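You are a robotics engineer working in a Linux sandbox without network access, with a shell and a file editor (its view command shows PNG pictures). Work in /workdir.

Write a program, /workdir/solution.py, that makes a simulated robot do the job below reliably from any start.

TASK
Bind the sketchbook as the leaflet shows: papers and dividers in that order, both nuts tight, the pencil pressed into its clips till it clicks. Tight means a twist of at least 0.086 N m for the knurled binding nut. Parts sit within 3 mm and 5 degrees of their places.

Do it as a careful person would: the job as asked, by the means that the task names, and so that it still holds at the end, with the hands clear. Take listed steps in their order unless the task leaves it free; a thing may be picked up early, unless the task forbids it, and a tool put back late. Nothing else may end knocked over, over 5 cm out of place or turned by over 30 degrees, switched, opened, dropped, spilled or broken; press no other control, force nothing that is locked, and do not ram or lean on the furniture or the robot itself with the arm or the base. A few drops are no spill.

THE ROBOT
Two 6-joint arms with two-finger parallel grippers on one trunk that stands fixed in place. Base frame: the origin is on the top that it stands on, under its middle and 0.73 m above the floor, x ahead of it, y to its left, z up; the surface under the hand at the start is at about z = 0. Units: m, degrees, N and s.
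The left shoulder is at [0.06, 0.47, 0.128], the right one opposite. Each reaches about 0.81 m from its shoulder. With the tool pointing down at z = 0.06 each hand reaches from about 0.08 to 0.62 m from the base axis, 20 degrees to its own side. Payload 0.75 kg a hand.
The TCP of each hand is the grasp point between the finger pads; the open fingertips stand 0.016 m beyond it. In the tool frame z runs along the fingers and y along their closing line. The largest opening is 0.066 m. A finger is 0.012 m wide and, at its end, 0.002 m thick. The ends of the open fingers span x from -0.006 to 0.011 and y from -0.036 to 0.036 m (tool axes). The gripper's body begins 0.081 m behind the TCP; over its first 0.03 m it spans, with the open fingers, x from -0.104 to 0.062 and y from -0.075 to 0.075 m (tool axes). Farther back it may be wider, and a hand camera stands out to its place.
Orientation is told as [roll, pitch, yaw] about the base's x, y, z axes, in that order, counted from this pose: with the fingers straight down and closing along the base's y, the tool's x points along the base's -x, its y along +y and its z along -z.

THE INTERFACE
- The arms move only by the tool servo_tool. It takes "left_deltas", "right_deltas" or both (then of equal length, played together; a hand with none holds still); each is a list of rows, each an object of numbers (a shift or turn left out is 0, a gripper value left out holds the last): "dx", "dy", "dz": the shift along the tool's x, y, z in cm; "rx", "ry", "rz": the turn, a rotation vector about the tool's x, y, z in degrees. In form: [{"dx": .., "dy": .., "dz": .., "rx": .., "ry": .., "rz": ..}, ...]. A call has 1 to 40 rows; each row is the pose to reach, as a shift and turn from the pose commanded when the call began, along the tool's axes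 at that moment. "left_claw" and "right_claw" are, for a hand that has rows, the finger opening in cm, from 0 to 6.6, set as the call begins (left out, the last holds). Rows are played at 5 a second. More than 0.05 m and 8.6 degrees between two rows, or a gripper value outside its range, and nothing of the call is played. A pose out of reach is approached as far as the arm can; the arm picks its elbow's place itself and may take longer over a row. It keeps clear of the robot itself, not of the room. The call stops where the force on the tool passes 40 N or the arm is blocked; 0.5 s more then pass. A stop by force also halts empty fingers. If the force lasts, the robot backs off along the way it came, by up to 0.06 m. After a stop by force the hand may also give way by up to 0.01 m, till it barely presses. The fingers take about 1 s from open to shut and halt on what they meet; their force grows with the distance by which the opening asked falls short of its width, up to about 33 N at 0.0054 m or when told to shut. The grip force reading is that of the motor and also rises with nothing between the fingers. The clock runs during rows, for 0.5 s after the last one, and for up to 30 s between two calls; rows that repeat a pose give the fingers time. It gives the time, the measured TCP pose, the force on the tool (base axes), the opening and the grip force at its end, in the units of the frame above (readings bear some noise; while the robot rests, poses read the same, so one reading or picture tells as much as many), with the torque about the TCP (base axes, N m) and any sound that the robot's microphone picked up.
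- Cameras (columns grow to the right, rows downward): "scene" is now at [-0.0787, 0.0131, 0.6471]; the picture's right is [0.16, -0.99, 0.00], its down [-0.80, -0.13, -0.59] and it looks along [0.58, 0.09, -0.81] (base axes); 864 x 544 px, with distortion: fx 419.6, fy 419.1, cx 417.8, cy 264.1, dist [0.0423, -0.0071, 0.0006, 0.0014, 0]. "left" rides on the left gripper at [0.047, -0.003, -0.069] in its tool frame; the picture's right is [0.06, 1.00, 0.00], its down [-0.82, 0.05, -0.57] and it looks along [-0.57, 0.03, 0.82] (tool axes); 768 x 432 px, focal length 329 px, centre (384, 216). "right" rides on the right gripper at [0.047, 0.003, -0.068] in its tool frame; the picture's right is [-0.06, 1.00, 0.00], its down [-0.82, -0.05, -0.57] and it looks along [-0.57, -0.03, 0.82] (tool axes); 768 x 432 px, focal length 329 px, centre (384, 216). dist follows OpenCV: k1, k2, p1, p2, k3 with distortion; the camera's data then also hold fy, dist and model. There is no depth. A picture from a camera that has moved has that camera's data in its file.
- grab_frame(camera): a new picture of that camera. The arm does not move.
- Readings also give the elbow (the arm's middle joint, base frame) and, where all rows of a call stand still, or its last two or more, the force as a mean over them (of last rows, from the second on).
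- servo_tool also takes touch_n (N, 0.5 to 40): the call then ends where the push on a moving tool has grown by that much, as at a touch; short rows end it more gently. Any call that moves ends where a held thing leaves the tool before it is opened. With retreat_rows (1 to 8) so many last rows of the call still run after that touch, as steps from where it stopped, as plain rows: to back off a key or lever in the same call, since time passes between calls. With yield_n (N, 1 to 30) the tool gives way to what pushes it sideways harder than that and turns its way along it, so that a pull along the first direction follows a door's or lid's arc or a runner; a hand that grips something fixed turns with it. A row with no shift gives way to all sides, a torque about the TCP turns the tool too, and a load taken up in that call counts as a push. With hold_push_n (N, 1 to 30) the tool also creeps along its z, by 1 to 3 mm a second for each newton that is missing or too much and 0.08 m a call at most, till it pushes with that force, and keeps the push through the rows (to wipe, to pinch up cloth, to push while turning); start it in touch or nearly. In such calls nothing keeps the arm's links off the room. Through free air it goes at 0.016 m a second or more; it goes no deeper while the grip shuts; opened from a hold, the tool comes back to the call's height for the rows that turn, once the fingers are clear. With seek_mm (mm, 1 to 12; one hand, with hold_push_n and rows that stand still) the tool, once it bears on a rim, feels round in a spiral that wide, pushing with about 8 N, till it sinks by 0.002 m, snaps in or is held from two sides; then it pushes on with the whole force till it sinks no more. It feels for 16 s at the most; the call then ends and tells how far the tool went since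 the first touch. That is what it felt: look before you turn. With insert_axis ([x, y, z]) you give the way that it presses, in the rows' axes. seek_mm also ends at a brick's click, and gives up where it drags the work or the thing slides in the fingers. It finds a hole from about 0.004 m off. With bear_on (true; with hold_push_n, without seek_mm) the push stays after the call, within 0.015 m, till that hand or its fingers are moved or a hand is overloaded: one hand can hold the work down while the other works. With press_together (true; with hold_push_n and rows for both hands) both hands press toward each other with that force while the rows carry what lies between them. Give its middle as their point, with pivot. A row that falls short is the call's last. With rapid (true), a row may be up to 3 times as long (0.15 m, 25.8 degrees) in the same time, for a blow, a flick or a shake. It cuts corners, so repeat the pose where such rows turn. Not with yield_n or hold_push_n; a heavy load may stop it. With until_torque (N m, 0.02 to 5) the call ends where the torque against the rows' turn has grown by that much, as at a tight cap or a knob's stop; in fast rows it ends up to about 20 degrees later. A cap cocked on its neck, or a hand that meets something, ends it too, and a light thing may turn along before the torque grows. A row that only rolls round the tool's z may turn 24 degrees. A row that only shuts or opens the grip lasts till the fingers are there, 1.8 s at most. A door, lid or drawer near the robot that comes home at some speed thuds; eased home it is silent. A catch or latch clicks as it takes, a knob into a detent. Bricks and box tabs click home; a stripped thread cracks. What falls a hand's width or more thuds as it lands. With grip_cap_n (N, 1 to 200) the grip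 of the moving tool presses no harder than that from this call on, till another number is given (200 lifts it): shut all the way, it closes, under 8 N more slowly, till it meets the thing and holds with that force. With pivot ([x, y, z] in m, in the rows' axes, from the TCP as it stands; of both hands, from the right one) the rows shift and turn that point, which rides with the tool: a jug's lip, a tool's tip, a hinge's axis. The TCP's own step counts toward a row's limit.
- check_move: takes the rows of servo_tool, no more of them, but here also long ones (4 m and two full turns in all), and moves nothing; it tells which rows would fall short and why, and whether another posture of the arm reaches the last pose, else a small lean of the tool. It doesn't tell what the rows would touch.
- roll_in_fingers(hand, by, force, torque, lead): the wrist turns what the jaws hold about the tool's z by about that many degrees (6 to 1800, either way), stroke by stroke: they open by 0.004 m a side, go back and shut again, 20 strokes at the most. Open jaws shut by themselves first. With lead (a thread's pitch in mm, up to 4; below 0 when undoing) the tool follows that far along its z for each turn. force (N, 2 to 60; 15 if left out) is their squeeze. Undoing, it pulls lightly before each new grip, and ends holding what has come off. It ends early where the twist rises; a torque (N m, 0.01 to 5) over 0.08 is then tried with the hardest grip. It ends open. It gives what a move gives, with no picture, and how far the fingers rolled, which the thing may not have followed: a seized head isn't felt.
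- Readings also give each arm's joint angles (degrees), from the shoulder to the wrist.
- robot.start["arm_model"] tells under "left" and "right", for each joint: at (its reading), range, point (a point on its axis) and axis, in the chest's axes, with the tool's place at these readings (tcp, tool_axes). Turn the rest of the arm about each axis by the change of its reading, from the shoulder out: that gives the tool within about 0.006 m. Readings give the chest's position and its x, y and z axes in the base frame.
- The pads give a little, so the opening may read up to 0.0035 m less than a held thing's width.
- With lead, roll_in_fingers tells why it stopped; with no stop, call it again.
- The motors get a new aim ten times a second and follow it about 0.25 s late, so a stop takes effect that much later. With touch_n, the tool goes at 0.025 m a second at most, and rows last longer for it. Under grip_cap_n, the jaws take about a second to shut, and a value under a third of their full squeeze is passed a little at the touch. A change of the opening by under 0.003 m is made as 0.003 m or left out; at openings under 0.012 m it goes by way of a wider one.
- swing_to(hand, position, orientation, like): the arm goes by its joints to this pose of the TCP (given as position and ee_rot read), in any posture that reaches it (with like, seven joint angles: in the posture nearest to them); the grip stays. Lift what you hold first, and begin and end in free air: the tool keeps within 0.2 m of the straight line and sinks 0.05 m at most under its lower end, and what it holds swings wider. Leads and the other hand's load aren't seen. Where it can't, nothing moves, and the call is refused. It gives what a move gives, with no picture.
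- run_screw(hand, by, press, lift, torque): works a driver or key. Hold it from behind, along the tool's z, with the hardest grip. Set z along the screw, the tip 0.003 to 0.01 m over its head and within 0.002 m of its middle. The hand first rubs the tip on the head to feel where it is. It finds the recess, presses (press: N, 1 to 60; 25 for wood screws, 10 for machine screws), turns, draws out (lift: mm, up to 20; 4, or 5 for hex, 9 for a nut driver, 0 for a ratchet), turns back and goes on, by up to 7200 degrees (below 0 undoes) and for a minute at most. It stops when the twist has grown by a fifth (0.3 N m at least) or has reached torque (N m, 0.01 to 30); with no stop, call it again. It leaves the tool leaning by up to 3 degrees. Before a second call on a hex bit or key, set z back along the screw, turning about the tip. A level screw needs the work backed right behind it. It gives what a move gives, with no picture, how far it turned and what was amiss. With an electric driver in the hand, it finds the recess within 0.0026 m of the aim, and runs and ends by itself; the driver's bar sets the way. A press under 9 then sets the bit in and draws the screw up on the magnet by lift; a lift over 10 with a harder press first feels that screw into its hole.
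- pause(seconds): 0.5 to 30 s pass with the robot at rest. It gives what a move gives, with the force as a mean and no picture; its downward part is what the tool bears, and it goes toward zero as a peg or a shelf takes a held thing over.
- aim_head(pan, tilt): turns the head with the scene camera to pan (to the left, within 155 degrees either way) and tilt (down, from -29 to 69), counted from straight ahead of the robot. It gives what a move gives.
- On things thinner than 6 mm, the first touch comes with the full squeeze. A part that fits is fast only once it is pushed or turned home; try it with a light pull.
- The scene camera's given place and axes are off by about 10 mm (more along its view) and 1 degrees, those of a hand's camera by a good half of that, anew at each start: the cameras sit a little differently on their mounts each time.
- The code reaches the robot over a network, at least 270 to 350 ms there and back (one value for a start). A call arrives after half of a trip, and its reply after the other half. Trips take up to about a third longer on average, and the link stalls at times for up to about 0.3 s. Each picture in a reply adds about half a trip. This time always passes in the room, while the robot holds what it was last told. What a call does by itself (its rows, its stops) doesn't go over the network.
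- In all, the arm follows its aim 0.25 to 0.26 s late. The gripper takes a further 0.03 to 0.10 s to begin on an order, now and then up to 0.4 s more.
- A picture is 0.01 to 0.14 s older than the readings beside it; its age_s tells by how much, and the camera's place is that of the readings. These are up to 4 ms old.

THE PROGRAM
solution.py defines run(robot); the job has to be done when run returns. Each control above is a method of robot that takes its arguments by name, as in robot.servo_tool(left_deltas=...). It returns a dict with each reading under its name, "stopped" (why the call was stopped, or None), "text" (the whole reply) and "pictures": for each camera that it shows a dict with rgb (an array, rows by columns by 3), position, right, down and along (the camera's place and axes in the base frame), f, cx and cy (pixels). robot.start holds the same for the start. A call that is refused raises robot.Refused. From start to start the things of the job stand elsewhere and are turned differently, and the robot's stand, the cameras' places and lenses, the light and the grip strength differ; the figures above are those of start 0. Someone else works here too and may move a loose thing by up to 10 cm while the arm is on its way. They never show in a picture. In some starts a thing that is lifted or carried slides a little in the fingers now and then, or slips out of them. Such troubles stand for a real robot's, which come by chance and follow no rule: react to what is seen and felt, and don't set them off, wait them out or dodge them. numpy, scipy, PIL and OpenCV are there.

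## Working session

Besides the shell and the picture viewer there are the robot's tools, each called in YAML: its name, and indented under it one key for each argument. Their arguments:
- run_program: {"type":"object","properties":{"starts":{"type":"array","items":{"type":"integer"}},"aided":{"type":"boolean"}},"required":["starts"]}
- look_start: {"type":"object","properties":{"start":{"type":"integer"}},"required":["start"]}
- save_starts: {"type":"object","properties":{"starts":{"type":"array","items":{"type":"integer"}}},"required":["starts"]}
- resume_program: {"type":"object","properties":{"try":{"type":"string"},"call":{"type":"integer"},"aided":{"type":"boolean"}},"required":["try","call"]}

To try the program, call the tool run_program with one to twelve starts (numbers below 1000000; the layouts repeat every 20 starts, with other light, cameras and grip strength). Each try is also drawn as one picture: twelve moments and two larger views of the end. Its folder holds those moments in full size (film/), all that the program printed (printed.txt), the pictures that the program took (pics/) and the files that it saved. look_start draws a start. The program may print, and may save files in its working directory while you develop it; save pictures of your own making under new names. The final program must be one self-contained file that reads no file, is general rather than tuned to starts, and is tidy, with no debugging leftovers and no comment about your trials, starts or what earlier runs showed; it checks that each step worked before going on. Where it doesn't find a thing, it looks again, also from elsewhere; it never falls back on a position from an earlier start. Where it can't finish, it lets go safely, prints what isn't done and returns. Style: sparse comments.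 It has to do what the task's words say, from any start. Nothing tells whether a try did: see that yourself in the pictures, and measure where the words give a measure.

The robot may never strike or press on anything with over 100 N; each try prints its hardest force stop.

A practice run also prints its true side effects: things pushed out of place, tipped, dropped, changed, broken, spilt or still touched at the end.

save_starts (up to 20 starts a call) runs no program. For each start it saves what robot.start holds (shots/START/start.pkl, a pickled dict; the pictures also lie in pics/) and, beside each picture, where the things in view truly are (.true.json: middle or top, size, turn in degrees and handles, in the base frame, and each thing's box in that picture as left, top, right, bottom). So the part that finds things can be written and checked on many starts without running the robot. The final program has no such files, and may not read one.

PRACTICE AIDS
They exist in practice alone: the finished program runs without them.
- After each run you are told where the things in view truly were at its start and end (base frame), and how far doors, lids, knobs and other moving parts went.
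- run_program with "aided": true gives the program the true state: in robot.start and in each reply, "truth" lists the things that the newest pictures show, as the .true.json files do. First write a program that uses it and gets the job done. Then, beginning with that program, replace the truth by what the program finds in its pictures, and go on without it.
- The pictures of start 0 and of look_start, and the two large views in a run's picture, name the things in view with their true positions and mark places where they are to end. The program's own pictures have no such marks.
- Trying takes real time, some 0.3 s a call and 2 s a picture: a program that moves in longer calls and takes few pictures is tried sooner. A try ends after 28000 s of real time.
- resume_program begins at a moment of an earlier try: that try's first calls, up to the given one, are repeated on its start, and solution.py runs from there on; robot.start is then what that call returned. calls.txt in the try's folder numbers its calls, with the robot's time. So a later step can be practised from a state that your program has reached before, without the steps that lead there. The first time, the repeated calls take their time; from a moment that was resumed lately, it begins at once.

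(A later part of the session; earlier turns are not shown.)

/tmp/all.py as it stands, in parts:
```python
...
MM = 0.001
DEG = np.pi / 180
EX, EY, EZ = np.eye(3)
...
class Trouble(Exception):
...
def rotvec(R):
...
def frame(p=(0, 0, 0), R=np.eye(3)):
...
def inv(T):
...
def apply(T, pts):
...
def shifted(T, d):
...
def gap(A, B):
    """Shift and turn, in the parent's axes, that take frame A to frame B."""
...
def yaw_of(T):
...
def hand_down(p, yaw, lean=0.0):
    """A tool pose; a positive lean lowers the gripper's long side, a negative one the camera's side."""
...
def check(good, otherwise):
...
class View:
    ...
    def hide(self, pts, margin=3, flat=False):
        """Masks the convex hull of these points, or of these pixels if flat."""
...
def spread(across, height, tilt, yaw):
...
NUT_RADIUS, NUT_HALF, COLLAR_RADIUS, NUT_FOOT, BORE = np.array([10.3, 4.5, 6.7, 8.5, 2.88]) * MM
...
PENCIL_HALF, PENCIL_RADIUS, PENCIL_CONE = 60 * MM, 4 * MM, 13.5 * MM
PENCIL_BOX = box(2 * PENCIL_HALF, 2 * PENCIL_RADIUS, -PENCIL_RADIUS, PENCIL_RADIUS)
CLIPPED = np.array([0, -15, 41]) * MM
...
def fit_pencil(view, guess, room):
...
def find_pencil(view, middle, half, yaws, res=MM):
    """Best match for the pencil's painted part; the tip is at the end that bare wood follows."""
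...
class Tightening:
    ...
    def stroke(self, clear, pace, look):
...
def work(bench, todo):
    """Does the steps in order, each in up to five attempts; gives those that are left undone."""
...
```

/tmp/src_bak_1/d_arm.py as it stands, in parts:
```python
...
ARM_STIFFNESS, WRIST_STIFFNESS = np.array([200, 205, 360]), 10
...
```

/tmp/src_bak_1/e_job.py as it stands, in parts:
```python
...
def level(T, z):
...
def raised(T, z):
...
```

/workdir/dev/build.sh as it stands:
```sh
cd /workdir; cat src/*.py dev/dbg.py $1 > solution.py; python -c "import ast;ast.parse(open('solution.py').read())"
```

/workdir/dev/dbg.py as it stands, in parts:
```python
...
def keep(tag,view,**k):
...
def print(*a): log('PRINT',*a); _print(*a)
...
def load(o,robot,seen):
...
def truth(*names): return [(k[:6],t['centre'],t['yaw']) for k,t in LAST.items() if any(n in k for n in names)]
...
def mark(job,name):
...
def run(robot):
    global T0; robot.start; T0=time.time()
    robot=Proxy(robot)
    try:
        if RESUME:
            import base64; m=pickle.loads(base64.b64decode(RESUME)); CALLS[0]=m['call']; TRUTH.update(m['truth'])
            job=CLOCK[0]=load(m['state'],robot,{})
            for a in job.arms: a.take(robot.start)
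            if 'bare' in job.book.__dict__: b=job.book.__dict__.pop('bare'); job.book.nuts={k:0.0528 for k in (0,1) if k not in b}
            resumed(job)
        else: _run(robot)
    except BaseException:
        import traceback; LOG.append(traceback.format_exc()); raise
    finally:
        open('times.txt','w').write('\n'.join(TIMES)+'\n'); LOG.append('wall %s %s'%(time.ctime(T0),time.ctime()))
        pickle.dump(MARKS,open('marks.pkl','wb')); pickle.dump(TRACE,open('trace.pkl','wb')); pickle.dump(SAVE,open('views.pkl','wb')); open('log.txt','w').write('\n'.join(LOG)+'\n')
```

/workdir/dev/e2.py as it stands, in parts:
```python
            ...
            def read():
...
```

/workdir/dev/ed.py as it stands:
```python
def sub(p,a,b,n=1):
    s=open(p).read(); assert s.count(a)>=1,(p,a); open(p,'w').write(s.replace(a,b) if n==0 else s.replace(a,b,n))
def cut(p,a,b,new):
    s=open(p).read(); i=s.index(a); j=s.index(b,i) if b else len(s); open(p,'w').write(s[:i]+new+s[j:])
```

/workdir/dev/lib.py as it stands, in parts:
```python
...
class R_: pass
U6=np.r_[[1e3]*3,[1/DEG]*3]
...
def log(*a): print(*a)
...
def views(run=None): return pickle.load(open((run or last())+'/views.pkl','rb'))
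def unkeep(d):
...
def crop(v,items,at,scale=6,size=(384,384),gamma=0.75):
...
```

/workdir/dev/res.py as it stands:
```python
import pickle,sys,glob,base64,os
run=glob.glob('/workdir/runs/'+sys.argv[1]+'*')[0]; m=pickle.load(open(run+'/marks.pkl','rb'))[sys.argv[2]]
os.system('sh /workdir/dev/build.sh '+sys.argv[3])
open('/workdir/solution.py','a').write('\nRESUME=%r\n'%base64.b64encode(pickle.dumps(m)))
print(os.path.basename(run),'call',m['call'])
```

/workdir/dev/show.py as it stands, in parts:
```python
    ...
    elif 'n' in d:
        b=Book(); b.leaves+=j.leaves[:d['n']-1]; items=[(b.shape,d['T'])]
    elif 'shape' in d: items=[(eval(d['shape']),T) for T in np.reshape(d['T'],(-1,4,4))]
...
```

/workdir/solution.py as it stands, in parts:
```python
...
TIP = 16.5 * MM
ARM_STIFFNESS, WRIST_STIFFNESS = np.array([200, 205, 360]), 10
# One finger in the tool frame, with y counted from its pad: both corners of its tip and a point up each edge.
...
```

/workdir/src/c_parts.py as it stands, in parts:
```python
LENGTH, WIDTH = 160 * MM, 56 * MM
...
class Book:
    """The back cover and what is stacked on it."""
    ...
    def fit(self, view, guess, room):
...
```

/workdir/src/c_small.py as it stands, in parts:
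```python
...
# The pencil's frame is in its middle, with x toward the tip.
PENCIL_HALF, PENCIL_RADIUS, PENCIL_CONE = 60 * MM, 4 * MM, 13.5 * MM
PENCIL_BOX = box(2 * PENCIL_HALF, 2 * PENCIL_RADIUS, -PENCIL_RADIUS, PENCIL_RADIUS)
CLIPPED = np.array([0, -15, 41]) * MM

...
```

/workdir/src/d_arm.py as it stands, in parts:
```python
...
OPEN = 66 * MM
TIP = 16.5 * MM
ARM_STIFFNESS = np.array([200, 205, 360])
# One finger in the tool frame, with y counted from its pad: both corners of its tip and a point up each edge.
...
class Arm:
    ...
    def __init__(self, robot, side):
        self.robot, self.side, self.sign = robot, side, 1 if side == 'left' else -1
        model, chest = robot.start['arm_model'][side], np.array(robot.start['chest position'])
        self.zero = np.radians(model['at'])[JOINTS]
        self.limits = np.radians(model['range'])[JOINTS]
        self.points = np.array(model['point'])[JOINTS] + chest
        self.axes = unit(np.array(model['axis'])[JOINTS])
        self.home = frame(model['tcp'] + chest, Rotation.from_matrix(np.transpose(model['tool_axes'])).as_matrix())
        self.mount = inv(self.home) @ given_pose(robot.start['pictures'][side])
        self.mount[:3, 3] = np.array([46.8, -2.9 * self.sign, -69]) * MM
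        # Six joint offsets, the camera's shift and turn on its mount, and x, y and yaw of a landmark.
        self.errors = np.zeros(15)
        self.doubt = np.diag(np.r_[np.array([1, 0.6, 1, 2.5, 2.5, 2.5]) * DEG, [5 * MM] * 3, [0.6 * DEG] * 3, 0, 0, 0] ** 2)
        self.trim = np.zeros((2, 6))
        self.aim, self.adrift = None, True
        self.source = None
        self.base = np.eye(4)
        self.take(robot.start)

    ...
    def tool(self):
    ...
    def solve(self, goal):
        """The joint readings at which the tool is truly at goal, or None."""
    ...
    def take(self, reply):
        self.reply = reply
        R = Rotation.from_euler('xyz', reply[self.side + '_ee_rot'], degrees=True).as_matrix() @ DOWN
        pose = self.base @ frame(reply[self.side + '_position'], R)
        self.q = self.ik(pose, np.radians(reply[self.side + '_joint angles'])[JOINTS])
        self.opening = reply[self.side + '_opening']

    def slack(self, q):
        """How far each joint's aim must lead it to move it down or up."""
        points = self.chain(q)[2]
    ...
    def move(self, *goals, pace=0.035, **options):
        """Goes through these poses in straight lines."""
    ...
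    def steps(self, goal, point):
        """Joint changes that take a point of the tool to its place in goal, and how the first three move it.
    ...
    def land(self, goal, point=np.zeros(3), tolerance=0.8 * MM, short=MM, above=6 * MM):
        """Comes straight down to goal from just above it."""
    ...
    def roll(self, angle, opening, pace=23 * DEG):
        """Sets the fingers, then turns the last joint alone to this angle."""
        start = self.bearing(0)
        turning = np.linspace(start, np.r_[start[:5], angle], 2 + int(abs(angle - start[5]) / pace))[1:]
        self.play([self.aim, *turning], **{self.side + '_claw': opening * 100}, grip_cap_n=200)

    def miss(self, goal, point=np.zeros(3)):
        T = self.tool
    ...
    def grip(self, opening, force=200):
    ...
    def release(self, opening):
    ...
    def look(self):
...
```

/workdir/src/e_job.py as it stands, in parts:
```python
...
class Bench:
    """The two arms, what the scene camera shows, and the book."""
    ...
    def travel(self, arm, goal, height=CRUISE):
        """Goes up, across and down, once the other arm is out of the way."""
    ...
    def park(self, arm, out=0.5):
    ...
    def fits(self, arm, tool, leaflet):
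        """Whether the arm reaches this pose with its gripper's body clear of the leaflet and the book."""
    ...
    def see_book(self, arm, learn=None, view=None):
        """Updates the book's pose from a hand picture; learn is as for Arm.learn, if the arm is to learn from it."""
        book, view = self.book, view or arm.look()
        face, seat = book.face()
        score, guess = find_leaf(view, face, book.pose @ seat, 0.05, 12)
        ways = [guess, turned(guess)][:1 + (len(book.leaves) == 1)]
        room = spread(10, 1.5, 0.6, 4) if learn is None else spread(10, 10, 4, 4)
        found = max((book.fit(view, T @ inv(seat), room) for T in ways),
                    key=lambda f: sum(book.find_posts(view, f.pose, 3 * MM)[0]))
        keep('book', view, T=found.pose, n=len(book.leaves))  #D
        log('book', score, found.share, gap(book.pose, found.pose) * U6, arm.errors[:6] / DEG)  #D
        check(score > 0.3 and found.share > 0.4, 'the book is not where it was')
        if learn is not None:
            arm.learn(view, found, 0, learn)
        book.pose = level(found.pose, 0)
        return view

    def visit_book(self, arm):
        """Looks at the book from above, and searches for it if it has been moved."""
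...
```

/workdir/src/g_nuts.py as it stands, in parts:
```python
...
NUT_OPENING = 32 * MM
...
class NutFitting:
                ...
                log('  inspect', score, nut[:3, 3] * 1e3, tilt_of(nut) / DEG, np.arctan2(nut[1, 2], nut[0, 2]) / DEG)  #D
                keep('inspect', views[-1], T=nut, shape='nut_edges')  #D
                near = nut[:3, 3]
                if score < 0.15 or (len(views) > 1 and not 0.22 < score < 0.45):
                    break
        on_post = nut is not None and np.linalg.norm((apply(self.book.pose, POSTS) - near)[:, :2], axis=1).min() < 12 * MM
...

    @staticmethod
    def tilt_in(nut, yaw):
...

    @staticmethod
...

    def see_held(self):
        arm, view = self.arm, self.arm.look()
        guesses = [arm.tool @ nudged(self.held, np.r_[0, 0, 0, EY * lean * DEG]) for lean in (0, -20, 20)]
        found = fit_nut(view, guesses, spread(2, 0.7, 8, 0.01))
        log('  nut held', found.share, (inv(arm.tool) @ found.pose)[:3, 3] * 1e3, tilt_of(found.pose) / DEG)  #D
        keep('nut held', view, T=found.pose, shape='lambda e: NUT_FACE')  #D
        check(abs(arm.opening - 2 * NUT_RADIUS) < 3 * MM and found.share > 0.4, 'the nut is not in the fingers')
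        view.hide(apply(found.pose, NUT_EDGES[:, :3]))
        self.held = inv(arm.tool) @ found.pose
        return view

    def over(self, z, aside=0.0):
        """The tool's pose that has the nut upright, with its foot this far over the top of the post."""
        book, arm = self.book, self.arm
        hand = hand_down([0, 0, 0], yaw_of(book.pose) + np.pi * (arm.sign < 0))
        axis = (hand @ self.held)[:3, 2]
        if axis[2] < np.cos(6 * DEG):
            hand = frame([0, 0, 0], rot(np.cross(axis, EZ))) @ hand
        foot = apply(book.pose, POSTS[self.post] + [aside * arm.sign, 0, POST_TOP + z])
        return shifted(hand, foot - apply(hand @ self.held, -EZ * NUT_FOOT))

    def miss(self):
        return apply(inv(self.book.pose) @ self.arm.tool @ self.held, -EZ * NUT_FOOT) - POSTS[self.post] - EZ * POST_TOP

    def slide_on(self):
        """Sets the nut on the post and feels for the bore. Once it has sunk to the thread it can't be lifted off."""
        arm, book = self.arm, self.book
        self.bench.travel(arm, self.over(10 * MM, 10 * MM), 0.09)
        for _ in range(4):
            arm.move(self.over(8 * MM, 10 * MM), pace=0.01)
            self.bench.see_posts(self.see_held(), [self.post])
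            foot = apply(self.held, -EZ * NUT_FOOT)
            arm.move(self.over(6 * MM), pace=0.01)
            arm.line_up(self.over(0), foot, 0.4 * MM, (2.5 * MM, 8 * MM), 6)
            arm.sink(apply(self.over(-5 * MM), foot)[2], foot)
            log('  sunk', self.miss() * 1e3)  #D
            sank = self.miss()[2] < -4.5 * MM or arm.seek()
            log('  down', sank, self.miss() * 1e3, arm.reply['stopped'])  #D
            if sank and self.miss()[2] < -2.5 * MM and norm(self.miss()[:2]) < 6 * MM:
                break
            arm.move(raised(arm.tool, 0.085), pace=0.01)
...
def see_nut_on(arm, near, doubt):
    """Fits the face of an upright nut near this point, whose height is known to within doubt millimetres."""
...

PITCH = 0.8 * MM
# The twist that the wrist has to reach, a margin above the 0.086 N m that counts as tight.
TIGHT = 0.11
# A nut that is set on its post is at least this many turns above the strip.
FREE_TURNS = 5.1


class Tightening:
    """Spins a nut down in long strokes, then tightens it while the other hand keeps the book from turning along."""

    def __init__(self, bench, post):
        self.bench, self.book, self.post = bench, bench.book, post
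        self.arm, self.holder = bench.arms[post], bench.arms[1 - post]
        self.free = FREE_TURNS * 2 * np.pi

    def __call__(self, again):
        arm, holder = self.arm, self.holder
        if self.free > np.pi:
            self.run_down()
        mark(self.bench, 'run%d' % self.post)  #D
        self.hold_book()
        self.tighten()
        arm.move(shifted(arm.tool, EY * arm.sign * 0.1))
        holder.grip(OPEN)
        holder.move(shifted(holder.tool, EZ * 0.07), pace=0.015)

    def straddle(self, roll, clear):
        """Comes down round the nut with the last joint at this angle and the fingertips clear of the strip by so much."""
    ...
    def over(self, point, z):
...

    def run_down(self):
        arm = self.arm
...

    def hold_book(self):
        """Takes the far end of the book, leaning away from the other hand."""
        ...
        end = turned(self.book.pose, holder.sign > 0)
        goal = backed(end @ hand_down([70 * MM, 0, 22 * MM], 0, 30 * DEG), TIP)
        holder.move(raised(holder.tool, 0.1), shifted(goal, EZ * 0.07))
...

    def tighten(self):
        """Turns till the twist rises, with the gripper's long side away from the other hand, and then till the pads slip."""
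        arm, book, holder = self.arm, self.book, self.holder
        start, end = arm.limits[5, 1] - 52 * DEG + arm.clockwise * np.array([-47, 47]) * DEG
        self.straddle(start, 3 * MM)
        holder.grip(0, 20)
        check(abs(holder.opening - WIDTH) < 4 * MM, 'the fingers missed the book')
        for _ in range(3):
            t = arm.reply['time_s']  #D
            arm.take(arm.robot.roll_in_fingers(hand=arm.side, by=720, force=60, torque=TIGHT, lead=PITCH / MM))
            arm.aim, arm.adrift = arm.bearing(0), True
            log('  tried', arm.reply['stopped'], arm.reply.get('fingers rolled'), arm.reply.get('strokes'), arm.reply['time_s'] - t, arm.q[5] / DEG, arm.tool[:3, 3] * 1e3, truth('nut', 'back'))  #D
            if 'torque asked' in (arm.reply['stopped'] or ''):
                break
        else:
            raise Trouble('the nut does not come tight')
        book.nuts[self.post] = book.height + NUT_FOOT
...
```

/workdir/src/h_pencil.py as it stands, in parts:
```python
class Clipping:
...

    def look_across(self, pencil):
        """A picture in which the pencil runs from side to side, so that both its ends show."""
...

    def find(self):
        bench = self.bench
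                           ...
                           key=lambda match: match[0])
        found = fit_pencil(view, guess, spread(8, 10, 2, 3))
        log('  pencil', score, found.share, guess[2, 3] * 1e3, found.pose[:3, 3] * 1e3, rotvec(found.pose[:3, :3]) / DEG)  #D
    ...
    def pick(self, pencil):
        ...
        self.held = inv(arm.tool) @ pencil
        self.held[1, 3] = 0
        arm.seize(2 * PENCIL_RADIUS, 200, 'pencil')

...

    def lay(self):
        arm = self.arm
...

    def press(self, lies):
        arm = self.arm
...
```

```bash
cd /workdir && python - <<'E'
exec(open('dev/ed.py').read())
p='src/d_arm.py'
sub(p,"ARM_STIFFNESS = np.array([200, 205, 360])","ARM_STIFFNESS, WRIST_STIFFNESS = np.array([200, 205, 360]), 10")
sub(p,'''        """Sets the fingers, then turns the last joint alone to this angle."""''','''        """Sets the fingers, then turns the last joint alone to this angle; gives the torque that it is left with."""''')
sub(p,"grip_cap_n=200)\n","grip_cap_n=200)\n        return abs(self.aim - self.q)[5] * WRIST_STIFFNESS\n")
p='src/g_nuts.py'
cut(p,"PITCH = 0.8","    def straddle",'''PITCH = 0.8 * MM
# The torque that the wrist has to reach: the 0.086 N m that count as tight, and its own friction.
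TIGHT = 0.086 + 0.06
# A nut that is set on its post spins freely for more turns than these.
FREE_TURNS = 5.4


class Tightening:
    """Spins a nut down in long strokes, then tightens it while the other hand keeps the book from turning along."""

    def __init__(self, bench, post):
        self.bench, self.book, self.post = bench, bench.book, post
        self.arm, self.holder = bench.arms[post], bench.arms[1 - post]
        self.free, self.end = FREE_TURNS * 2 * np.pi, self.arm.clockwise * (self.arm.limits[5, 1] - 4 * DEG)

    def __call__(self, again):
        arm, holder = self.arm, self.holder
        if self.free > np.pi:
            self.run_down()
        mark(self.bench, 'run%d' % self.post)  #D
        self.hold_book()
        self.tighten()
        arm.move(raised(arm.tool, 0.1), shifted(raised(arm.tool, 0.1), EY * arm.sign * 0.1), pace=0.02)
        holder.move(shifted(holder.tool, EZ * 0.07), pace=0.015)

''')
cut(p,"    def run_down","    def hold_book",'''    def stroke(self, sweep, pace):
        arm = self.arm
        arm.roll(self.end - arm.clockwise * sweep, NUT_OPENING + 2 * MM)
        self.free -= sweep
        self.book.nuts[self.post] = max(self.book.nuts[self.post] - PITCH * sweep / (2 * np.pi), self.book.height + NUT_FOOT)
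        twist = arm.roll(self.end, 0, pace)
        log('    spun', sweep / DEG, twist, arm.opening * 1e3, arm.tool[:3, 3] * 1e3, truth('knurl', 'back'))  #D
        check(abs(arm.opening - 2 * NUT_RADIUS) < 3 * MM, 'the fingers missed the nut')
        return twist

    def run_down(self):
        arm = self.arm
        self.bench.visit_book(arm)
        self.bench.park(self.holder)
        self.straddle(arm.q[5], 4 * MM)
        while self.free > DEG:
            self.stroke(min(self.free, 2 * abs(self.end)), 23 * DEG)
        arm.release(NUT_OPENING + 2 * MM)
        arm.move(raised(arm.tool, 0.1), pace=0.015)

''')
sub(p,"hand_down([70 * MM, 0, 22 * MM], 0, 30 * DEG)","hand_down([73 * MM, 0, 22 * MM], 0, 33 * DEG)")
cut(p,"    def tighten",None,'''    def tighten(self):
        """Turns on till the pads slip on the knurl with the twist that is asked, and the nut is down on the strip."""
        arm, book, holder = self.arm, self.book, self.holder
        self.straddle(arm.limits[5, 1] - 30 * DEG, 2.5 * MM)
        arm.roll(-self.end, NUT_OPENING + 2 * MM)
        holder.grip(0, 20)
        check(abs(holder.opening - WIDTH) < 4 * MM, 'the fingers missed the book')
        if self.free > -np.pi:
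            self.stroke(2 * abs(self.end), 16 * DEG)
        tight = any(self.stroke(110 * DEG, 9 * DEG) > TIGHT for _ in range(6))
        arm.release(NUT_OPENING + 2 * MM)
        holder.grip(OPEN)
        found = see_nut_on(arm, np.r_[arm.tool[:2, 3], book.nuts[self.post]], 1)
        log('  end', truth('knurl', 'back'))  #D
        check(tight and found.pose[2, 3] < book.height + NUT_FOOT + 1.2 * MM, 'the nut is not tight')
''')
p='src/h_pencil.py'
cut(p,"    def look_across","    def find(",'''    def look_across(self, thing):
        """A picture in which a long thing runs from side to side, so that both its ends show."""
        bench, arm = self.bench, self.arm
        ways = [hand_down([*thing[:2, 3], 0.11], yaw_of(thing) + k * 90 * DEG) @ frame(-EX * 0.012) for k in (1, -1)]
        ways = [T for T in ways if bench.fits(arm, T, bench.leaflet)]
        check(ways, 'the pencil is out of reach')
        bench.travel(arm, min(ways, key=lambda T: abs(arm.solve(T)[5])))
        return arm.look()

''')
cut(p,"    def lay(",None,'''    def see_held(self):
        arm, view = self.arm, self.arm.look()
        found = fit_pencil(view, arm.tool @ self.held, spread(1, 1.5, 2, 2))
        log('  held', found.share, gap(self.held, inv(arm.tool) @ found.pose) * U6)  #D
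        keep('pencil held', view, T=found.pose, shape='pencil_outline')  #D
        check(arm.opening > 4 * MM and found.share > 0.4, 'the pencil is not in the fingers')
        view.hide(apply(found.pose, PENCIL_BOX))
        return view

    def lay(self):
        arm, book = self.arm, self.book
        self.bench.travel(arm, self.over(55 * MM) @ frame(EX * 0.05), 0.09)
        self.bench.see_book(arm, view=self.see_held())
        arm.move(self.over(16 * MM), pace=0.015)
        view = self.see_held()
        found = fit(view, book.shape, book.pose, spread(2, 1, 0.5, 1), (6, 3.5, 2.5))
        log('  close', found.share, gap(book.pose, found.pose) * U6)  #D
        keep('close', view, T=found.pose, n=8)  #D
        book.pose = level(found.pose, 0)
        goal = self.over(3 * MM)
        arm.land(goal, self.held[:3, 3], 0.5 * MM, 1.5 * MM, 12 * MM)
        log('  laid', arm.miss(goal) * U6, arm.reply['text'][-100:].replace('\\n', '|'), truth('pencil', 'front'))  #D
        arm.release(18 * MM)
        arm.move(raised(arm.tool, 0.085), pace=0.012)
        arm.grip(OPEN)

    def see_on_book(self):
        """The pencil's pose in the book's frame if it lies about along its clips; else None."""
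        view = self.look_across(self.book.pose)
        self.bench.see_book(self.arm, view=view)
        wish = self.book.pose @ frame(CLIPPED + EZ * 2 * MM)
        score, guess = find_pencil(view, wish[:3, 3], (0.025, 0.025), yaw_of(wish) + np.arange(-10, 10.5) * DEG)
        found = fit_pencil(view, guess, spread(3, 4, 3, 2))
        pose = inv(self.book.pose) @ found.pose
        log('  on book', score, found.share, pose[:3, 3] * 1e3, rotvec(pose[:3, :3]) / DEG, truth('pencil', 'front'))  #D
        keep('on book', view, T=found.pose, shape='pencil_outline')  #D
        return level(pose, pose[2, 3]) if score > 0.3 and found.share > 0.4 else None

    def press(self, lies):
        """Presses with the ends of both fingers, which lie across the pencil."""
        arm = self.arm
        top = apply(self.book.pose, [0, CLIPPED[1], lies[2, 3] + PENCIL_RADIUS])
        tips = np.array([3.5 * MM, 0, TIP])
        hand = frame([0, 0, 0], arm.tool[:3, :3])
        goal = shifted(hand, top - apply(hand, tips))
        arm.grip(16 * MM)
        arm.land(goal, tips, MM, 2 * MM)
        keep('pressing', arm.look())  #D
        for push in (5, 10, 15, 20, 26):
            arm.press(push)
            log('  press', push, arm.miss(goal, tips) * U6, arm.reply[arm.side + '_force'], arm.reply['text'][-100:].replace('\\n', '|'), truth('pencil'))  #D
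            if 'click' in arm.reply['text']:
                log(arm.reply['text'], list(arm.reply))  #D
                break
        arm.move(shifted(arm.tool, EZ * 0.03), pace=0.01)
        arm.grip(OPEN)
        self.see_on_book()
''')
sub('src/h_pencil.py',"    def press(self, lies):","    def press(self, lies):")
sub('dev/show.py',"b.leaves+=j.leaves[:d['n']-1];","b.leaves+=j.leaves[:d['n']-1]; b.nuts=d.get('nuts',{});")
sub('src/e_job.py',"keep('book', view, T=found.pose, n=len(book.leaves))","keep('book', view, T=found.pose, n=len(book.leaves), nuts=dict(book.nuts))")
sub('src/h_pencil.py',"T=found.pose, n=8)","T=found.pose, n=8, nuts=dict(book.nuts))")
E
cat > dev/x8.py <<'E'
def resumed(bench):
    WALL[0]=15*60
    work(bench,steps(bench)[12:])
E
python dev/res.py 032 'fitting the right nut' dev/x8.py
```

```text
032_start1 call 368
```

resume_program:
  try: "032_start1"
  call: 368
  aided: true

```text
start 1: the program ran to its end; ended at 929 s after 72 calls; force stops 0; side effects: none; picture: runs/035_start1/film.png
truly, at the start (base frame, m): back cover middle [0.324, 0.071, 0.025], turned -86.0 degrees; white paper block middle [0.342, 0.359, 0.03], turned -92.0 degrees; red divider card middle [0.361, -0.192, 0.027], turned -87.0 degrees; brown paper block middle [0.429, 0.355, 0.03], turned -92.0 degrees; yellow divider card middle [0.274, -0.196, 0.027], turned -87.0 degrees; black paper block middle [0.255, 0.362, 0.03], turned -92.0 degrees; front cover middle [0.448, -0.189, 0.033], turned -87.0 degrees; walnut spine strip middle [0.356, -0.068, 0.028], turned 3.0 degrees; knurled binding nut middle [0.238, 0.238, 0.025], turned -92.0 degrees; knurled binding nut middle [0.426, 0.196, 0.009], turned 52.0 degrees; orange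 pocket pencil middle [0.398, 0.232, 0.029], turned -2.0 degrees; cover parts board middle [0.366, -0.163, 0.016], turned -87.0 degrees; paper parts board middle [0.347, 0.329, 0.016], turned -92.0 degrees; leaflet middle [0.619, 0.09, 0.133], turned -90.0 degrees
truly, at the end (base frame, m): back cover middle [0.176, 0.003, 0.025], turned -90.0 degrees; white paper block middle [0.177, 0.003, 0.008], turned -90.0 degrees; red divider card middle [0.177, -0.001, 0.013], turned -90.0 degrees; brown paper block middle [0.176, 0.003, 0.018], turned -90.0 degrees; yellow divider card middle [0.176, -0.001, 0.023], turned -90.0 degrees; black paper block middle [0.176, 0.003, 0.028], turned -90.0 degrees; front cover middle [0.176, 0.003, 0.039], turned -90.0 degrees; walnut spine strip middle [0.196, 0.002, 0.038], turned 90.0 degrees; knurled binding nut middle [0.196, 0.058, 0.051], turned -125.0 degrees; knurled binding nut middle [0.196, -0.052, 0.051], turned -152.0 degrees; orange pocket pencil middle [0.161, 0.003, 0.042], turned -90.0 degrees; cover parts board middle [0.366, -0.163, 0.016], turned -87.0 degrees; paper parts board middle [0.347, 0.329, 0.016], turned -92.0 degrees; leaflet middle [0.619, 0.09, 0.133], turned -90.0 degrees
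```

```bash
cd /workdir; cut -c1-280 runs/035_start1/log.txt | head -90
```

```text
 790  0.1m #1 book 0.77 0.78 [0.85 1.14 2.31 0.11 -0.73 -0.16] [0.21 -0.35 -0.25 1.34 0.75 -0.73]
 798  0.2m #1 leaflet 528.00
 798  0.2m #2 pencil 0.87 [398.7 235.8 25.0] -2.00
 805  0.2m #2   pencil 0.51 0.91 29.00 [393.0 224.9 29.2] [-0.01 -0.93 -2.75]
 812  0.3m #3   along 0.94 [2.21 0.25 0.72 0.00 0.01 -0.34]
 822  0.4m #4   at [0.16 -0.77 0.56 -0.21 0.06 0.44]
 824  0.4m #4   seized pencil 6.90 32.80
 830  0.5m #4   held 0.97 [-0.13 -0.01 -3.98 0.03 3.28 -0.47]
 830  0.5m #6 book 0.51 0.68 [-0.61 0.47 2.49 0.62 -0.35 0.07] [0.21 -0.35 -0.25 1.34 0.75 -0.73]
 833  0.6m #6   held 0.95 [-0.13 0.05 -3.98 0.02 3.21 -0.50]
 833  0.6m #7   close 0.78 [-0.49 -1.03 1.58 0.32 0.45 -0.01]
 841  0.7m #8   laid [0.21 0.21 0.14 -0.14 0.03 -0.01] , 0.128]|chest axes: [[1.0, 0.0, 0.0], [0.0, 1.0, 0.0], [0.0, 0.0, 1.0]]|head pan, tilt: [0.1, 55.0] [('front ', [0.177, 0.003, 0.039], -90.0), ('orange', [0.161, 0.004, 0.046], -90.0)]
 853  0.9m #9 book 0.79 0.75 [0.71 -1.91 0.64 -0.33 -0.10 0.24] [0.21 -0.35 -0.25 1.34 0.75 -0.73]
 853  0.9m #9   on book 0.60 0.86 [-5.03 -15.9 43.7] [0.21 -6.84 -1.23] [('front ', [0.177, 0.003, 0.039], -90.0), ('orange', [0.161, 0.004, 0.042], -90.0)]
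 859  0.9m #10   along 1.00 [0.30 0.48 0.55 0.04 0.00 1.17]
 870  1.0m #11   at [0.23 -1.39 2.12 -0.40 -0.05 -0.11]
 872  1.1m #11   seized pencil 6.90 32.70
 874  1.1m #11   held 1.00 [0.12 -0.31 -1.80 -0.00 2.08 -0.58]
 874  1.1m #13 book 0.65 0.72 [-0.45 2.72 2.71 0.61 -0.52 -0.23] [0.21 -0.35 -0.25 1.34 0.75 -0.73]
 877  1.2m #13   held 0.98 [0.14 -0.26 -1.86 0.02 2.09 -0.66]
 877  1.2m #14   close 0.73 [-0.75 -0.79 1.77 0.33 0.50 -0.15]
 888  1.5m #15   laid [0.10 0.05 0.08 -0.40 0.30 0.02] , 0.128]|chest axes: [[1.0, 0.0, 0.0], [0.0, 1.0, 0.0], [0.0, 0.0, 1.0]]|head pan, tilt: [0.1, 55.0] [('front ', [0.176, 0.003, 0.038], -90.0), ('orange', [0.16, 0.001, 0.042], -90.0)]
 900  1.8m #16 book 0.78 0.71 [0.81 -1.75 0.78 -0.56 0.05 0.18] [0.21 -0.35 -0.25 1.34 0.75 -0.73]
 900  1.8m #16   on book 0.62 0.84 [-1.52 -15.8 43.2] [0.19 -6.69 -1.16] [('front ', [0.176, 0.003, 0.039], -90.0), ('orange', [0.16, 0.001, 0.042], -90.0)]
 900  1.8m #17 MARK laid call 423
 915  2.6m #18   press 5 [0.42 -0.92 0.74 -0.47 0.05 0.01] [-2.50 9.40 -0.70] , 0.128]|chest axes: [[1.0, 0.0, 0.0], [0.0, 1.0, 0.0], [0.0, 0.0, 1.0]]|head pan, tilt: [0.1, 55.0] [('orange', [0.16, 0.001, 0.042], -90.0)]
 916  3.0m #18   press 10 [0.45 -0.91 1.02 -0.47 -0.05 0.01] [-1.00 3.10 5.40] , 0.128]|chest axes: [[1.0, 0.0, 0.0], [0.0, 1.0, 0.0], [0.0, 0.0, 1.0]]|head pan, tilt: [0.1, 55.0] [('orange', [0.16, 0.001, 0.042], -90.0)]
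 918  3.5m #18   press 15 [0.25 -0.83 1.22 -0.57 -0.05 0.01] [-0.20 6.10 9.60] : [[1.0, 0.0, 0.0001], [0.0, 1.0, 0.0], [-0.0001, 0.0, 1.0]]|head pan, tilt: [0.1, 55.0]|heard: snap [('orange', [0.16, 0.001, 0.042], -90.0)]
 920  4.0m #18   press 20 [0.15 -1.13 1.42 -0.57 -0.05 0.01] [2.50 -10.2 20.4] ]|chest axes: [[1.0, 0.0, 0.0001], [0.0, 1.0, 0.0], [-0.0001, 0.0, 1.0]]|head pan, tilt: [0.1, 55.0] [('orange', [0.16, 0.001, 0.041], -90.0)]
 922  4.4m #18   press 26 [0.18 -1.35 1.61 -0.67 -0.15 0.01] [-1.20 3.90 23.0] ]|chest axes: [[1.0, 0.0, 0.0001], [0.0, 1.0, 0.0], [-0.0001, 0.0, 1.0]]|head pan, tilt: [0.1, 55.0] [('orange', [0.16, 0.002, 0.041], -90.0)]
 928  4.8m #19 book 0.79 0.68 [0.15 -0.28 1.02 -1.52 -0.42 -0.42] [0.21 -0.35 -0.25 1.34 0.75 -0.73]
 928  4.8m #19   on book 0.62 0.88 [-3.33 -15.5 43.6] [0.29 -6.73 -0.61] [('front ', [0.176, 0.003, 0.039], -90.0), ('orange', [0.161, 0.003, 0.042], -90.0)]
 928  4.8m #20 MARK clipping the pencil in call 440
wall Tue Dec 29 08:07:44 2026 Tue Dec 29 08:12:33 2026
```

```bash
cd /workdir && python - <<'E'
exec(open('dev/lib.py').read())
S=views('runs/035_start1'); ims=[]
for k in (2,19):
    d=S[k]; v=unkeep(d); print(d['tag'])
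    ims.append(crop(v,[(pencil_outline,d['T'])],d['T'][:3,3],4,(1536,300)))
d=S[18]; v=unkeep(d); r=R_(); r.start=pickle.load(open('/workdir/shots/0/start.pkl','rb')); j=Bench(r); b=Book(); b.leaves+=[s.leaf for _,s in steps(j)[1:8]]; b.nuts=d['nuts']
ims.append(crop(v,[(b.shape,d['T']),(pencil_outline,d['T']@frame(CLIPPED))],d['T'][:3,3]+EZ*.036,3,(1536,600)))
cv2.imwrite('v/a.png',np.vstack(ims))
m=pickle.load(open('runs/035_start1/marks.pkl','rb')); print([t for k,t in m['laid']['truth'].items() if 'pencil' in k])
E
```

```text
pencil
on book
[{'name': 'orange pocket pencil', 'centre': [0.16, 0.001, 0.042], 'size': [0.12, 0.008, 0.008], 'yaw': -90.0, 'tilt': 0, 'foot_top_z': [0.038, 0.046]}]
```

View /workdir/v/a.png

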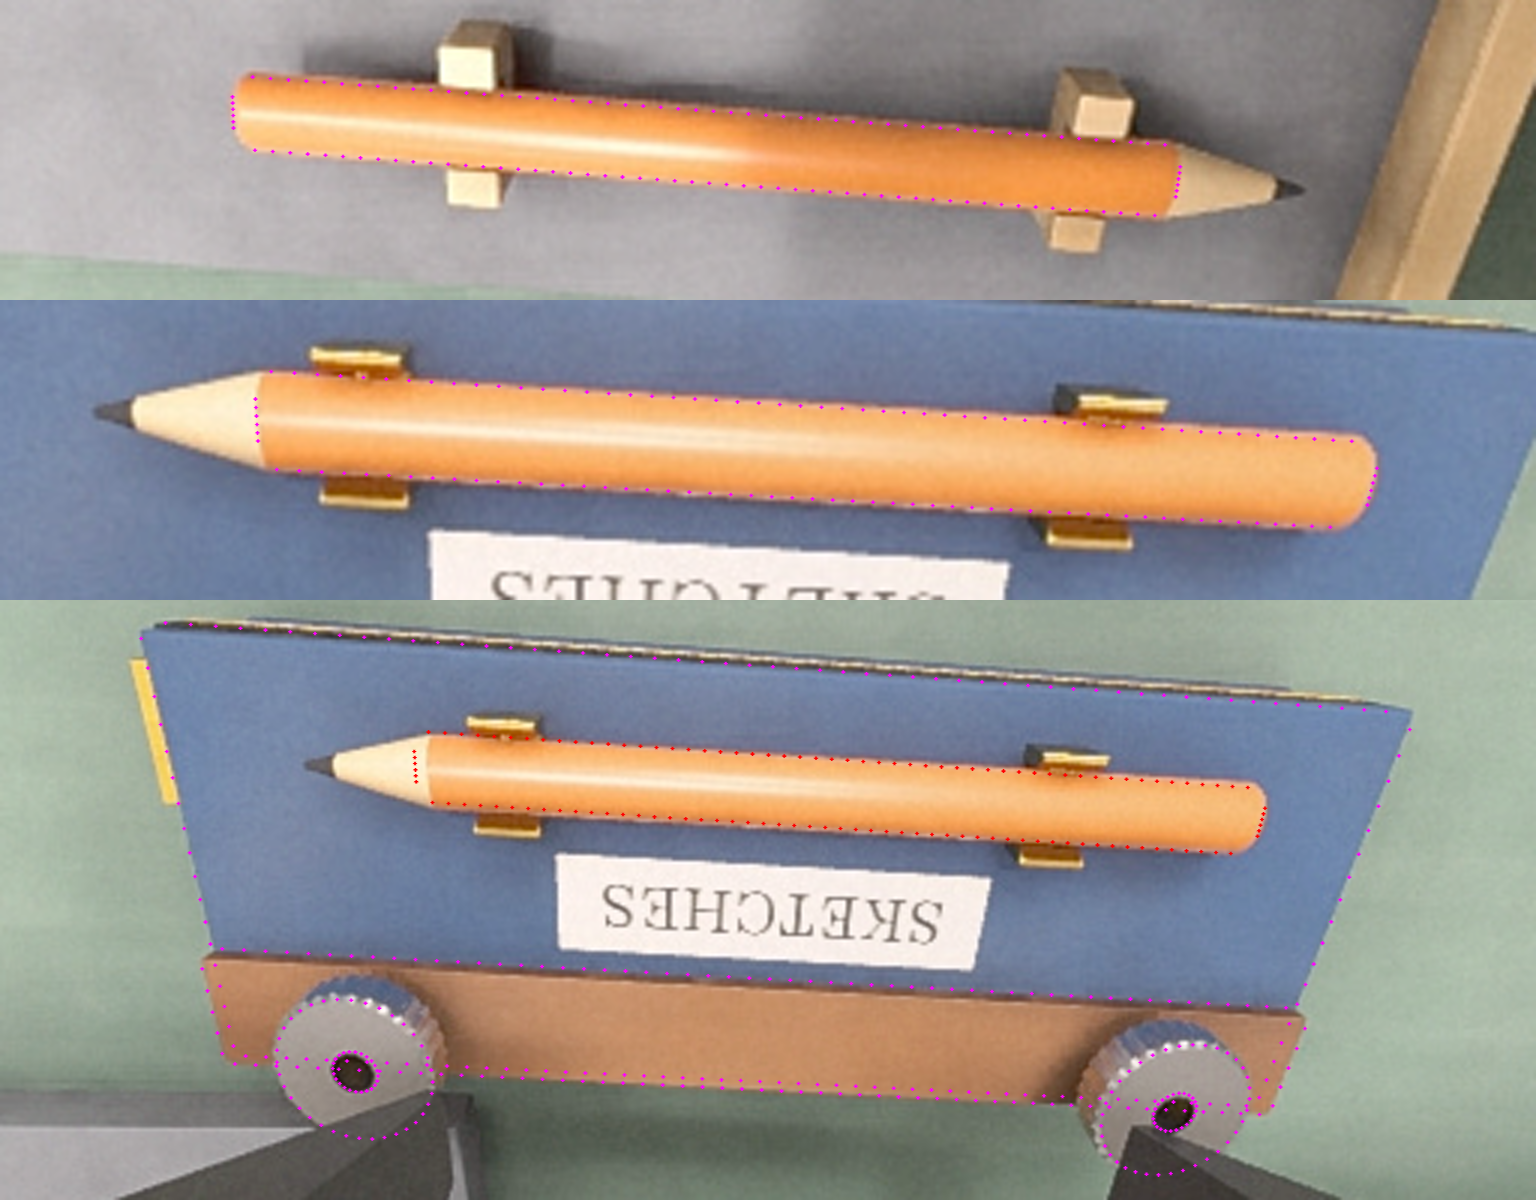

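```bash
cd /workdir && python - <<'E'
exec(open('dev/ed.py').read())
p='src/c_small.py'
sub(p,"60 * MM, 4 * MM, 13.5 * MM","60 * MM, 4 * MM, 15 * MM")
sub(p,"CLIPPED = np.array([0, -15, 41]) * MM","CLIPPED = np.array([0, -15, 42]) * MM")
p='src/d_arm.py'
sub(p,"        self.source = None\n        self.base","        self.source, self.heard = None, ''\n        self.base")
sub(p,"        self.opening = reply[self.side + '_opening']\n","        self.opening = reply[self.side + '_opening']\n        self.heard += str(reply.get('heard', ''))\n        if reply.get('heard'): log('HEARD', reply['heard'])  #D\n")
sub('dev/dbg.py',"            for a in job.arms: a.take(robot.start)","            for a in job.arms: a.heard=''; a.take(robot.start)")
p='src/h_pencil.py'
cut(p,"    def __call__","    def look_across",'''    def __call__(self, again):
        self.bench.visit_book(self.arm)
        lies = self.see_on_book() if self.held is not None else None
        for _ in range(4):
            if not self.in_place(lies, 2 * MM):
                self.pick(self.find() if lies is None else self.book.pose @ lies)
                self.lay()
                lies = self.see_on_book()
            if self.in_place(lies, 2.5 * MM):
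                if not self.clicked():
                    self.press()
                if self.clicked():
                    return check(self.in_place(self.see_on_book(), 3 * MM), 'the pencil is not in its place')
                self.pick(self.book.pose @ lies)
                self.lay()
                lies = self.see_on_book()
        raise Trouble('the pencil does not click into its clips')

    @staticmethod
    def in_place(lies, within):
        return lies is not None and np.abs(lies[:3, 3] - CLIPPED)[:2].max() < within and abs(yaw_of(lies)) < 3 * DEG

    def clicked(self):
        return any(sound in self.arm.heard for sound in ('snap', 'click'))

''')
cut(p,"    def __call__","    @staticmethod",'''    def __call__(self, again):
        self.bench.visit_book(self.arm)
        lies = self.see_on_book() if self.held is not None else None
        for _ in range(4):
            if self.in_place(lies, 3 * MM if self.clicked() else 2 * MM):
                if self.clicked() or self.press():
                    return check(self.in_place(self.see_on_book(), 3 * MM), 'the pencil is not in its place')
            self.pick(self.find() if lies is None else self.book.pose @ lies)
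            self.lay()
            lies = self.see_on_book()
        raise Trouble('the pencil does not click into its clips')

''')
sub(p,"        return any(sound in self.arm.heard for","        return self.held is not None and any(sound in self.arm.heard for")
sub(p,"        self.held[1, 3] = 0\n","        self.held[1, 3], arm.heard = 0, ''\n")
sub(p,"goal = self.over(3 * MM)","goal = self.over(2 * MM)")
sub(p,"arm.reply['text'][-100:].replace('\\n', '|'), truth('pencil', 'front'))","truth('pencil', 'front'))")
sub(p,"        wish = self.book.pose @ frame(CLIPPED + EZ * 2 * MM)\n","        wish = self.book.pose @ frame(CLIPPED)\n")
sub(p,"found = fit_pencil(view, guess, spread(3, 4, 3, 2))","found = fit_pencil(view, guess, spread(3, 0.5, 0.3, 2))")
sub(p,"spread(8, 10, 2, 3))","spread(8, 10, 0.5, 3))")
cut(p,"    def press(",None,'''    def press(self):
        """Presses ever harder with the ends of both fingers, which lie across the pencil; gives whether it clicked."""
        arm = self.arm
        tips, hand = np.array([3.5 * MM, 0, TIP]), frame([0, 0, 0], arm.tool[:3, :3])
        goal = shifted(hand, apply(self.book.pose, CLIPPED + EZ * PENCIL_RADIUS) - apply(hand, tips))
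        arm.grip(16 * MM)
        arm.land(goal, tips, 1.5 * MM, 2 * MM)
        for push in (16, 24, 31):
            if not self.clicked():
                arm.press(push)
                log('  press', push, arm.miss(goal, tips) * U6, arm.reply[arm.side + '_force'], truth('pencil'))  #D
        arm.move(shifted(arm.tool, EZ * 0.03), pace=0.01)
        arm.grip(OPEN)
        return self.clicked()
''')
E
python - <<'E'
exec(open('dev/lib.py').read())
S=views('runs/035_start1')
for kb,kp in ((8,9),(15,16),(18,19)):
    B=level(S[kb]['T'],0); v=unkeep(S[kp]); wish=B@frame(CLIPPED)
    sc,g=find_pencil(v,wish[:3,3],(0.025,0.025),yaw_of(wish)+np.arange(-10,10.5)*DEG); f=fit_pencil(v,g,spread(3,.5,.3,2)); P=inv(B)@f.pose
    print(S[kb]['tag'],S[kp]['tag'],sc,f.share,P[:3,3]*1e3,rotvec(P[:3,:3])/DEG, S[kb]['T'][2,3]*1e3)
import json
for s in range(20):
    t=json.load(open(glob.glob('shots/%d/**/*scene*.true.json'%s,recursive=True)[0])); t=t if isinstance(t,list) else t.get('things',t)
    print(s,[(x['name'][:6],x['centre'][:2],x['yaw']) for x in t if any(n in x['name'] for n in('pencil','leaflet','back'))])
E
```

```text
book on book 0.6068515181541443 0.9051724137931034 [ -2.3  -15.43  41.78] [ 0.   -0.05  0.28] 0.6352432512819933
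book on book 0.6097915768623352 0.9568965517241379 [  1.2  -15.52  41.84] [ 0.   -0.04  0.3 ] 0.7764018644504094
book on book 0.6258274912834167 0.8879310344827587 [ -0.63 -15.23  41.82] [-0.   -0.07  0.73] 1.0190318905745845
0 [('back c', [0.323, -0.001], -157.0), ('orange', [0.423, 0.196], 8.0), ('leafle', [0.619, 0.04], -90.0)]
1 [('back c', [0.324, 0.071], -86.0), ('orange', [0.398, 0.232], -2.0), ('leafle', [0.619, 0.09], -90.0)]
2 [('back c', [0.319, -0.018], -166.0), ('orange', [0.405, 0.18], 0.0), ('leafle', [0.618, -0.011], -90.0)]
3 [('back c', [0.312, 0.102], 101.0), ('orange', [0.403, 0.241], 1.0), ('leafle', [0.619, 0.09], -90.0)]
4 [('back c', [0.271, 0.051], -113.0), ('orange', [0.36, 0.182], -2.0), ('leafle', [0.567, 0.05], -91.0)]
5 [('back c', [0.348, 0.095], -100.0), ('orange', [0.418, 0.253], 6.0), ('leafle', [0.619, 0.09], -90.0)]
6 [('back c', [0.322, 0.049], 81.0), ('orange', [0.411, 0.227], 1.0), ('leafle', [0.617, 0.06], -91.0)]
7 [('back c', [0.311, -0.056], -109.0), ('orange', [0.405, 0.08], 0.0)]
8 [('back c', [0.369, -0.055], -5.0), ('orange', [0.394, 0.081], 1.0), ('leafle', [0.617, -0.021], -90.0)]
9 [('back c', [0.282, 0.041], -79.0), ('orange', [0.376, 0.21], 1.0), ('leafle', [0.569, 0.04], -90.0)]
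10 [('back c', [0.283, 0.085], -55.0), ('orange', [0.355, 0.222], -3.0), ('leafle', [0.568, 0.092], -90.0)]
11 [('back c', [0.326, -0.009], 23.0), ('orange', [0.375, 0.199], 2.0), ('leafle', [0.569, 0.04], -90.0)]
12 [('back c', [0.342, -0.022], 148.0), ('orange', [0.419, 0.159], 3.0), ('leafle', [0.619, -0.01], -90.0)]
13 [('back c', [0.29, 0.049], -97.0), ('orange', [0.355, 0.18], -5.0), ('leafle', [0.569, 0.04], -90.0)]
14 [('back c', [0.325, 0.061], 177.0), ('orange', [0.412, 0.262], 0.0), ('leafle', [0.615, 0.069], -90.0)]
15 [('back c', [0.311, 0.02], -65.0), ('orange', [0.383, 0.168], -5.0), ('leafle', [0.605, 0.059], -87.0)]
16 [('back c', [0.317, -0.005], -49.0), ('orange', [0.414, 0.2], 22.0), ('leafle', [0.619, -0.01], -90.0)]
17 [('back c', [0.337, 0.077], -14.0), ('orange', [0.404, 0.23], -3.0), ('leafle', [0.619, 0.09], -90.0)]
18 [('back c', [0.286, 0.023], 136.0), ('orange', [0.366, 0.225], -3.0), ('leafle', [0.569, 0.04], -90.0)]
19 [('back c', [0.259, -0.005], -45.0), ('orange', [0.371, 0.163], 3.0), ('leafle', [0.569, -0.01], -90.0)]
```

```bash
cd /workdir && cat > dev/x8.py <<'E'
def resumed(bench):
    WALL[0]=35*60
    work(bench,steps(bench)[10:])
E
python dev/res.py 032 'fitting the right nut' dev/x8.py
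```

```text
032_start1 call 368
```

resume_program:
  try: "032_start1"
  call: 368
  aided: true

```text
start 1: the program did not end by itself; ended at 1254 s after 157 calls; force stops 0; side effects: book yellow is still touched; picture: runs/036_start1/film.png
truly, at the start (base frame, m): back cover middle [0.324, 0.071, 0.025], turned -86.0 degrees; white paper block middle [0.342, 0.359, 0.03], turned -92.0 degrees; red divider card middle [0.361, -0.192, 0.027], turned -87.0 degrees; brown paper block middle [0.429, 0.355, 0.03], turned -92.0 degrees; yellow divider card middle [0.274, -0.196, 0.027], turned -87.0 degrees; black paper block middle [0.255, 0.362, 0.03], turned -92.0 degrees; front cover middle [0.448, -0.189, 0.033], turned -87.0 degrees; walnut spine strip middle [0.356, -0.068, 0.028], turned 3.0 degrees; knurled binding nut middle [0.238, 0.238, 0.025], turned -92.0 degrees; knurled binding nut middle [0.426, 0.196, 0.009], turned 52.0 degrees; orange pocket pencil middle [0.398, 0.232, 0.029], turned -2.0 degrees; cover parts board middle [0.366, -0.163, 0.016], turned -87.0 degrees; paper parts board middle [0.347, 0.329, 0.016], turned -92.0 degrees; leaflet middle [0.619, 0.09, 0.133], turned -90.0 degrees
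truly, at the end (base frame, m): back cover middle [0.176, 0.013, 0.025], turned -85.0 degrees; white paper block middle [0.176, 0.013, 0.008], turned -85.0 degrees; red divider card middle [0.176, 0.009, 0.013], turned -85.0 degrees; brown paper block middle [0.175, 0.013, 0.018], turned -85.0 degrees; yellow divider card middle [0.176, 0.009, 0.023], turned -85.0 degrees; black paper block middle [0.175, 0.013, 0.028], turned -85.0 degrees; front cover middle [0.176, 0.013, 0.038], turned -85.0 degrees; walnut spine strip middle [0.195, 0.015, 0.038], turned 95.0 degrees; knurled binding nut middle [0.191, 0.07, 0.046], turned 97.0 degrees; knurled binding nut middle [0.199, -0.04, 0.051], turned -147.0 degrees; orange pocket pencil middle [0.398, 0.232, 0.029], turned -2.0 degrees; cover parts board middle [0.366, -0.163, 0.016], turned -87.0 degrees; paper parts board middle [0.347, 0.329, 0.016], turned -92.0 degrees; leaflet middle [0.619, 0.09, 0.133], turned -90.0 degrees
tightening the left nut: the fingers missed the nut
tightening the left nut: the left arm cannot reach [0.18 0.17 0.1 ]
tightening the left nut: the left arm cannot reach [0.18 0.17 0.1 ]
tightening the left nut: the left arm cannot reach [0.18 0.17 0.1 ]
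Traceback (most recent call last):
  File "solution.py", line 1807, in run
    resumed(job)
    ~~~~~~~^^^^^
  File "solution.py", line 1816, in resumed
    work(bench,steps(bench)[10:])
    ~~~~^^^^^^^^^^^^^^^^^^^^^^^^^
  File "solution.py", line 1715, in work
    step(attempt > 0)
    ~~~~^^^^^^^^^^^^^
  File "solution.py", line 1499, in __call__
    self.tighten()
    ~~~~~~~~~~~~^^
  File "solution.py", line 1555, in tighten
    self.straddle(arm.limits[5, 1] - 30 * DEG, 2.5 * MM)
    ~~~~~~~~~~~~~^^^^^^^^^^^^^^^^^^^^^^^^^^^^^^^^^^^^^^^
  File "solution.py", line 1512, in straddle
    arm.move(above)
    ~~~~~~~~^^^^^^^
  File "solution.py", line 752, in move
    self.play(aims + aims[-1:] * 3, **options)
    ~~~~~~~~~^^^^^^^^^^^^^^^^^^^^^^^^^^^^^^^^^
  File "solution.py", line 1758, in play
    try: return _play(self,aims,**k)
                ~~~~~^^^^^^^^^^^^^^^
  File "solution.py", line 730, in play
    self.send([base @ self.fk(aim) for aim in path[i:i + 40]], **options)
    ~~~~~~~~~^^^^^^^^^^^^^^^^^^^^^^^^^^^^^^^^^^^^^^^^^^^^^^^^^^^^^^^^^^^^
  File "solution.py", line 720, in send
    self.take(self.robot.servo_tool(**{self.side + '_deltas': rows}, **options))
              ~~~~~~~~~~~~~~~~~~~~~^^^^^^^^^^^^^^^^^^^^^^^^^^^^^^^^^^^^^^^^^^^^
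  File "solution.py", line 1768, in call
    if time.time()-T0>WALL[0]: raise KeyboardInterrupt('wall')
                               ^^^^^^^^^^^^^^^^^^^^^^^^^^^^^^^
KeyboardInterrupt: wall
```

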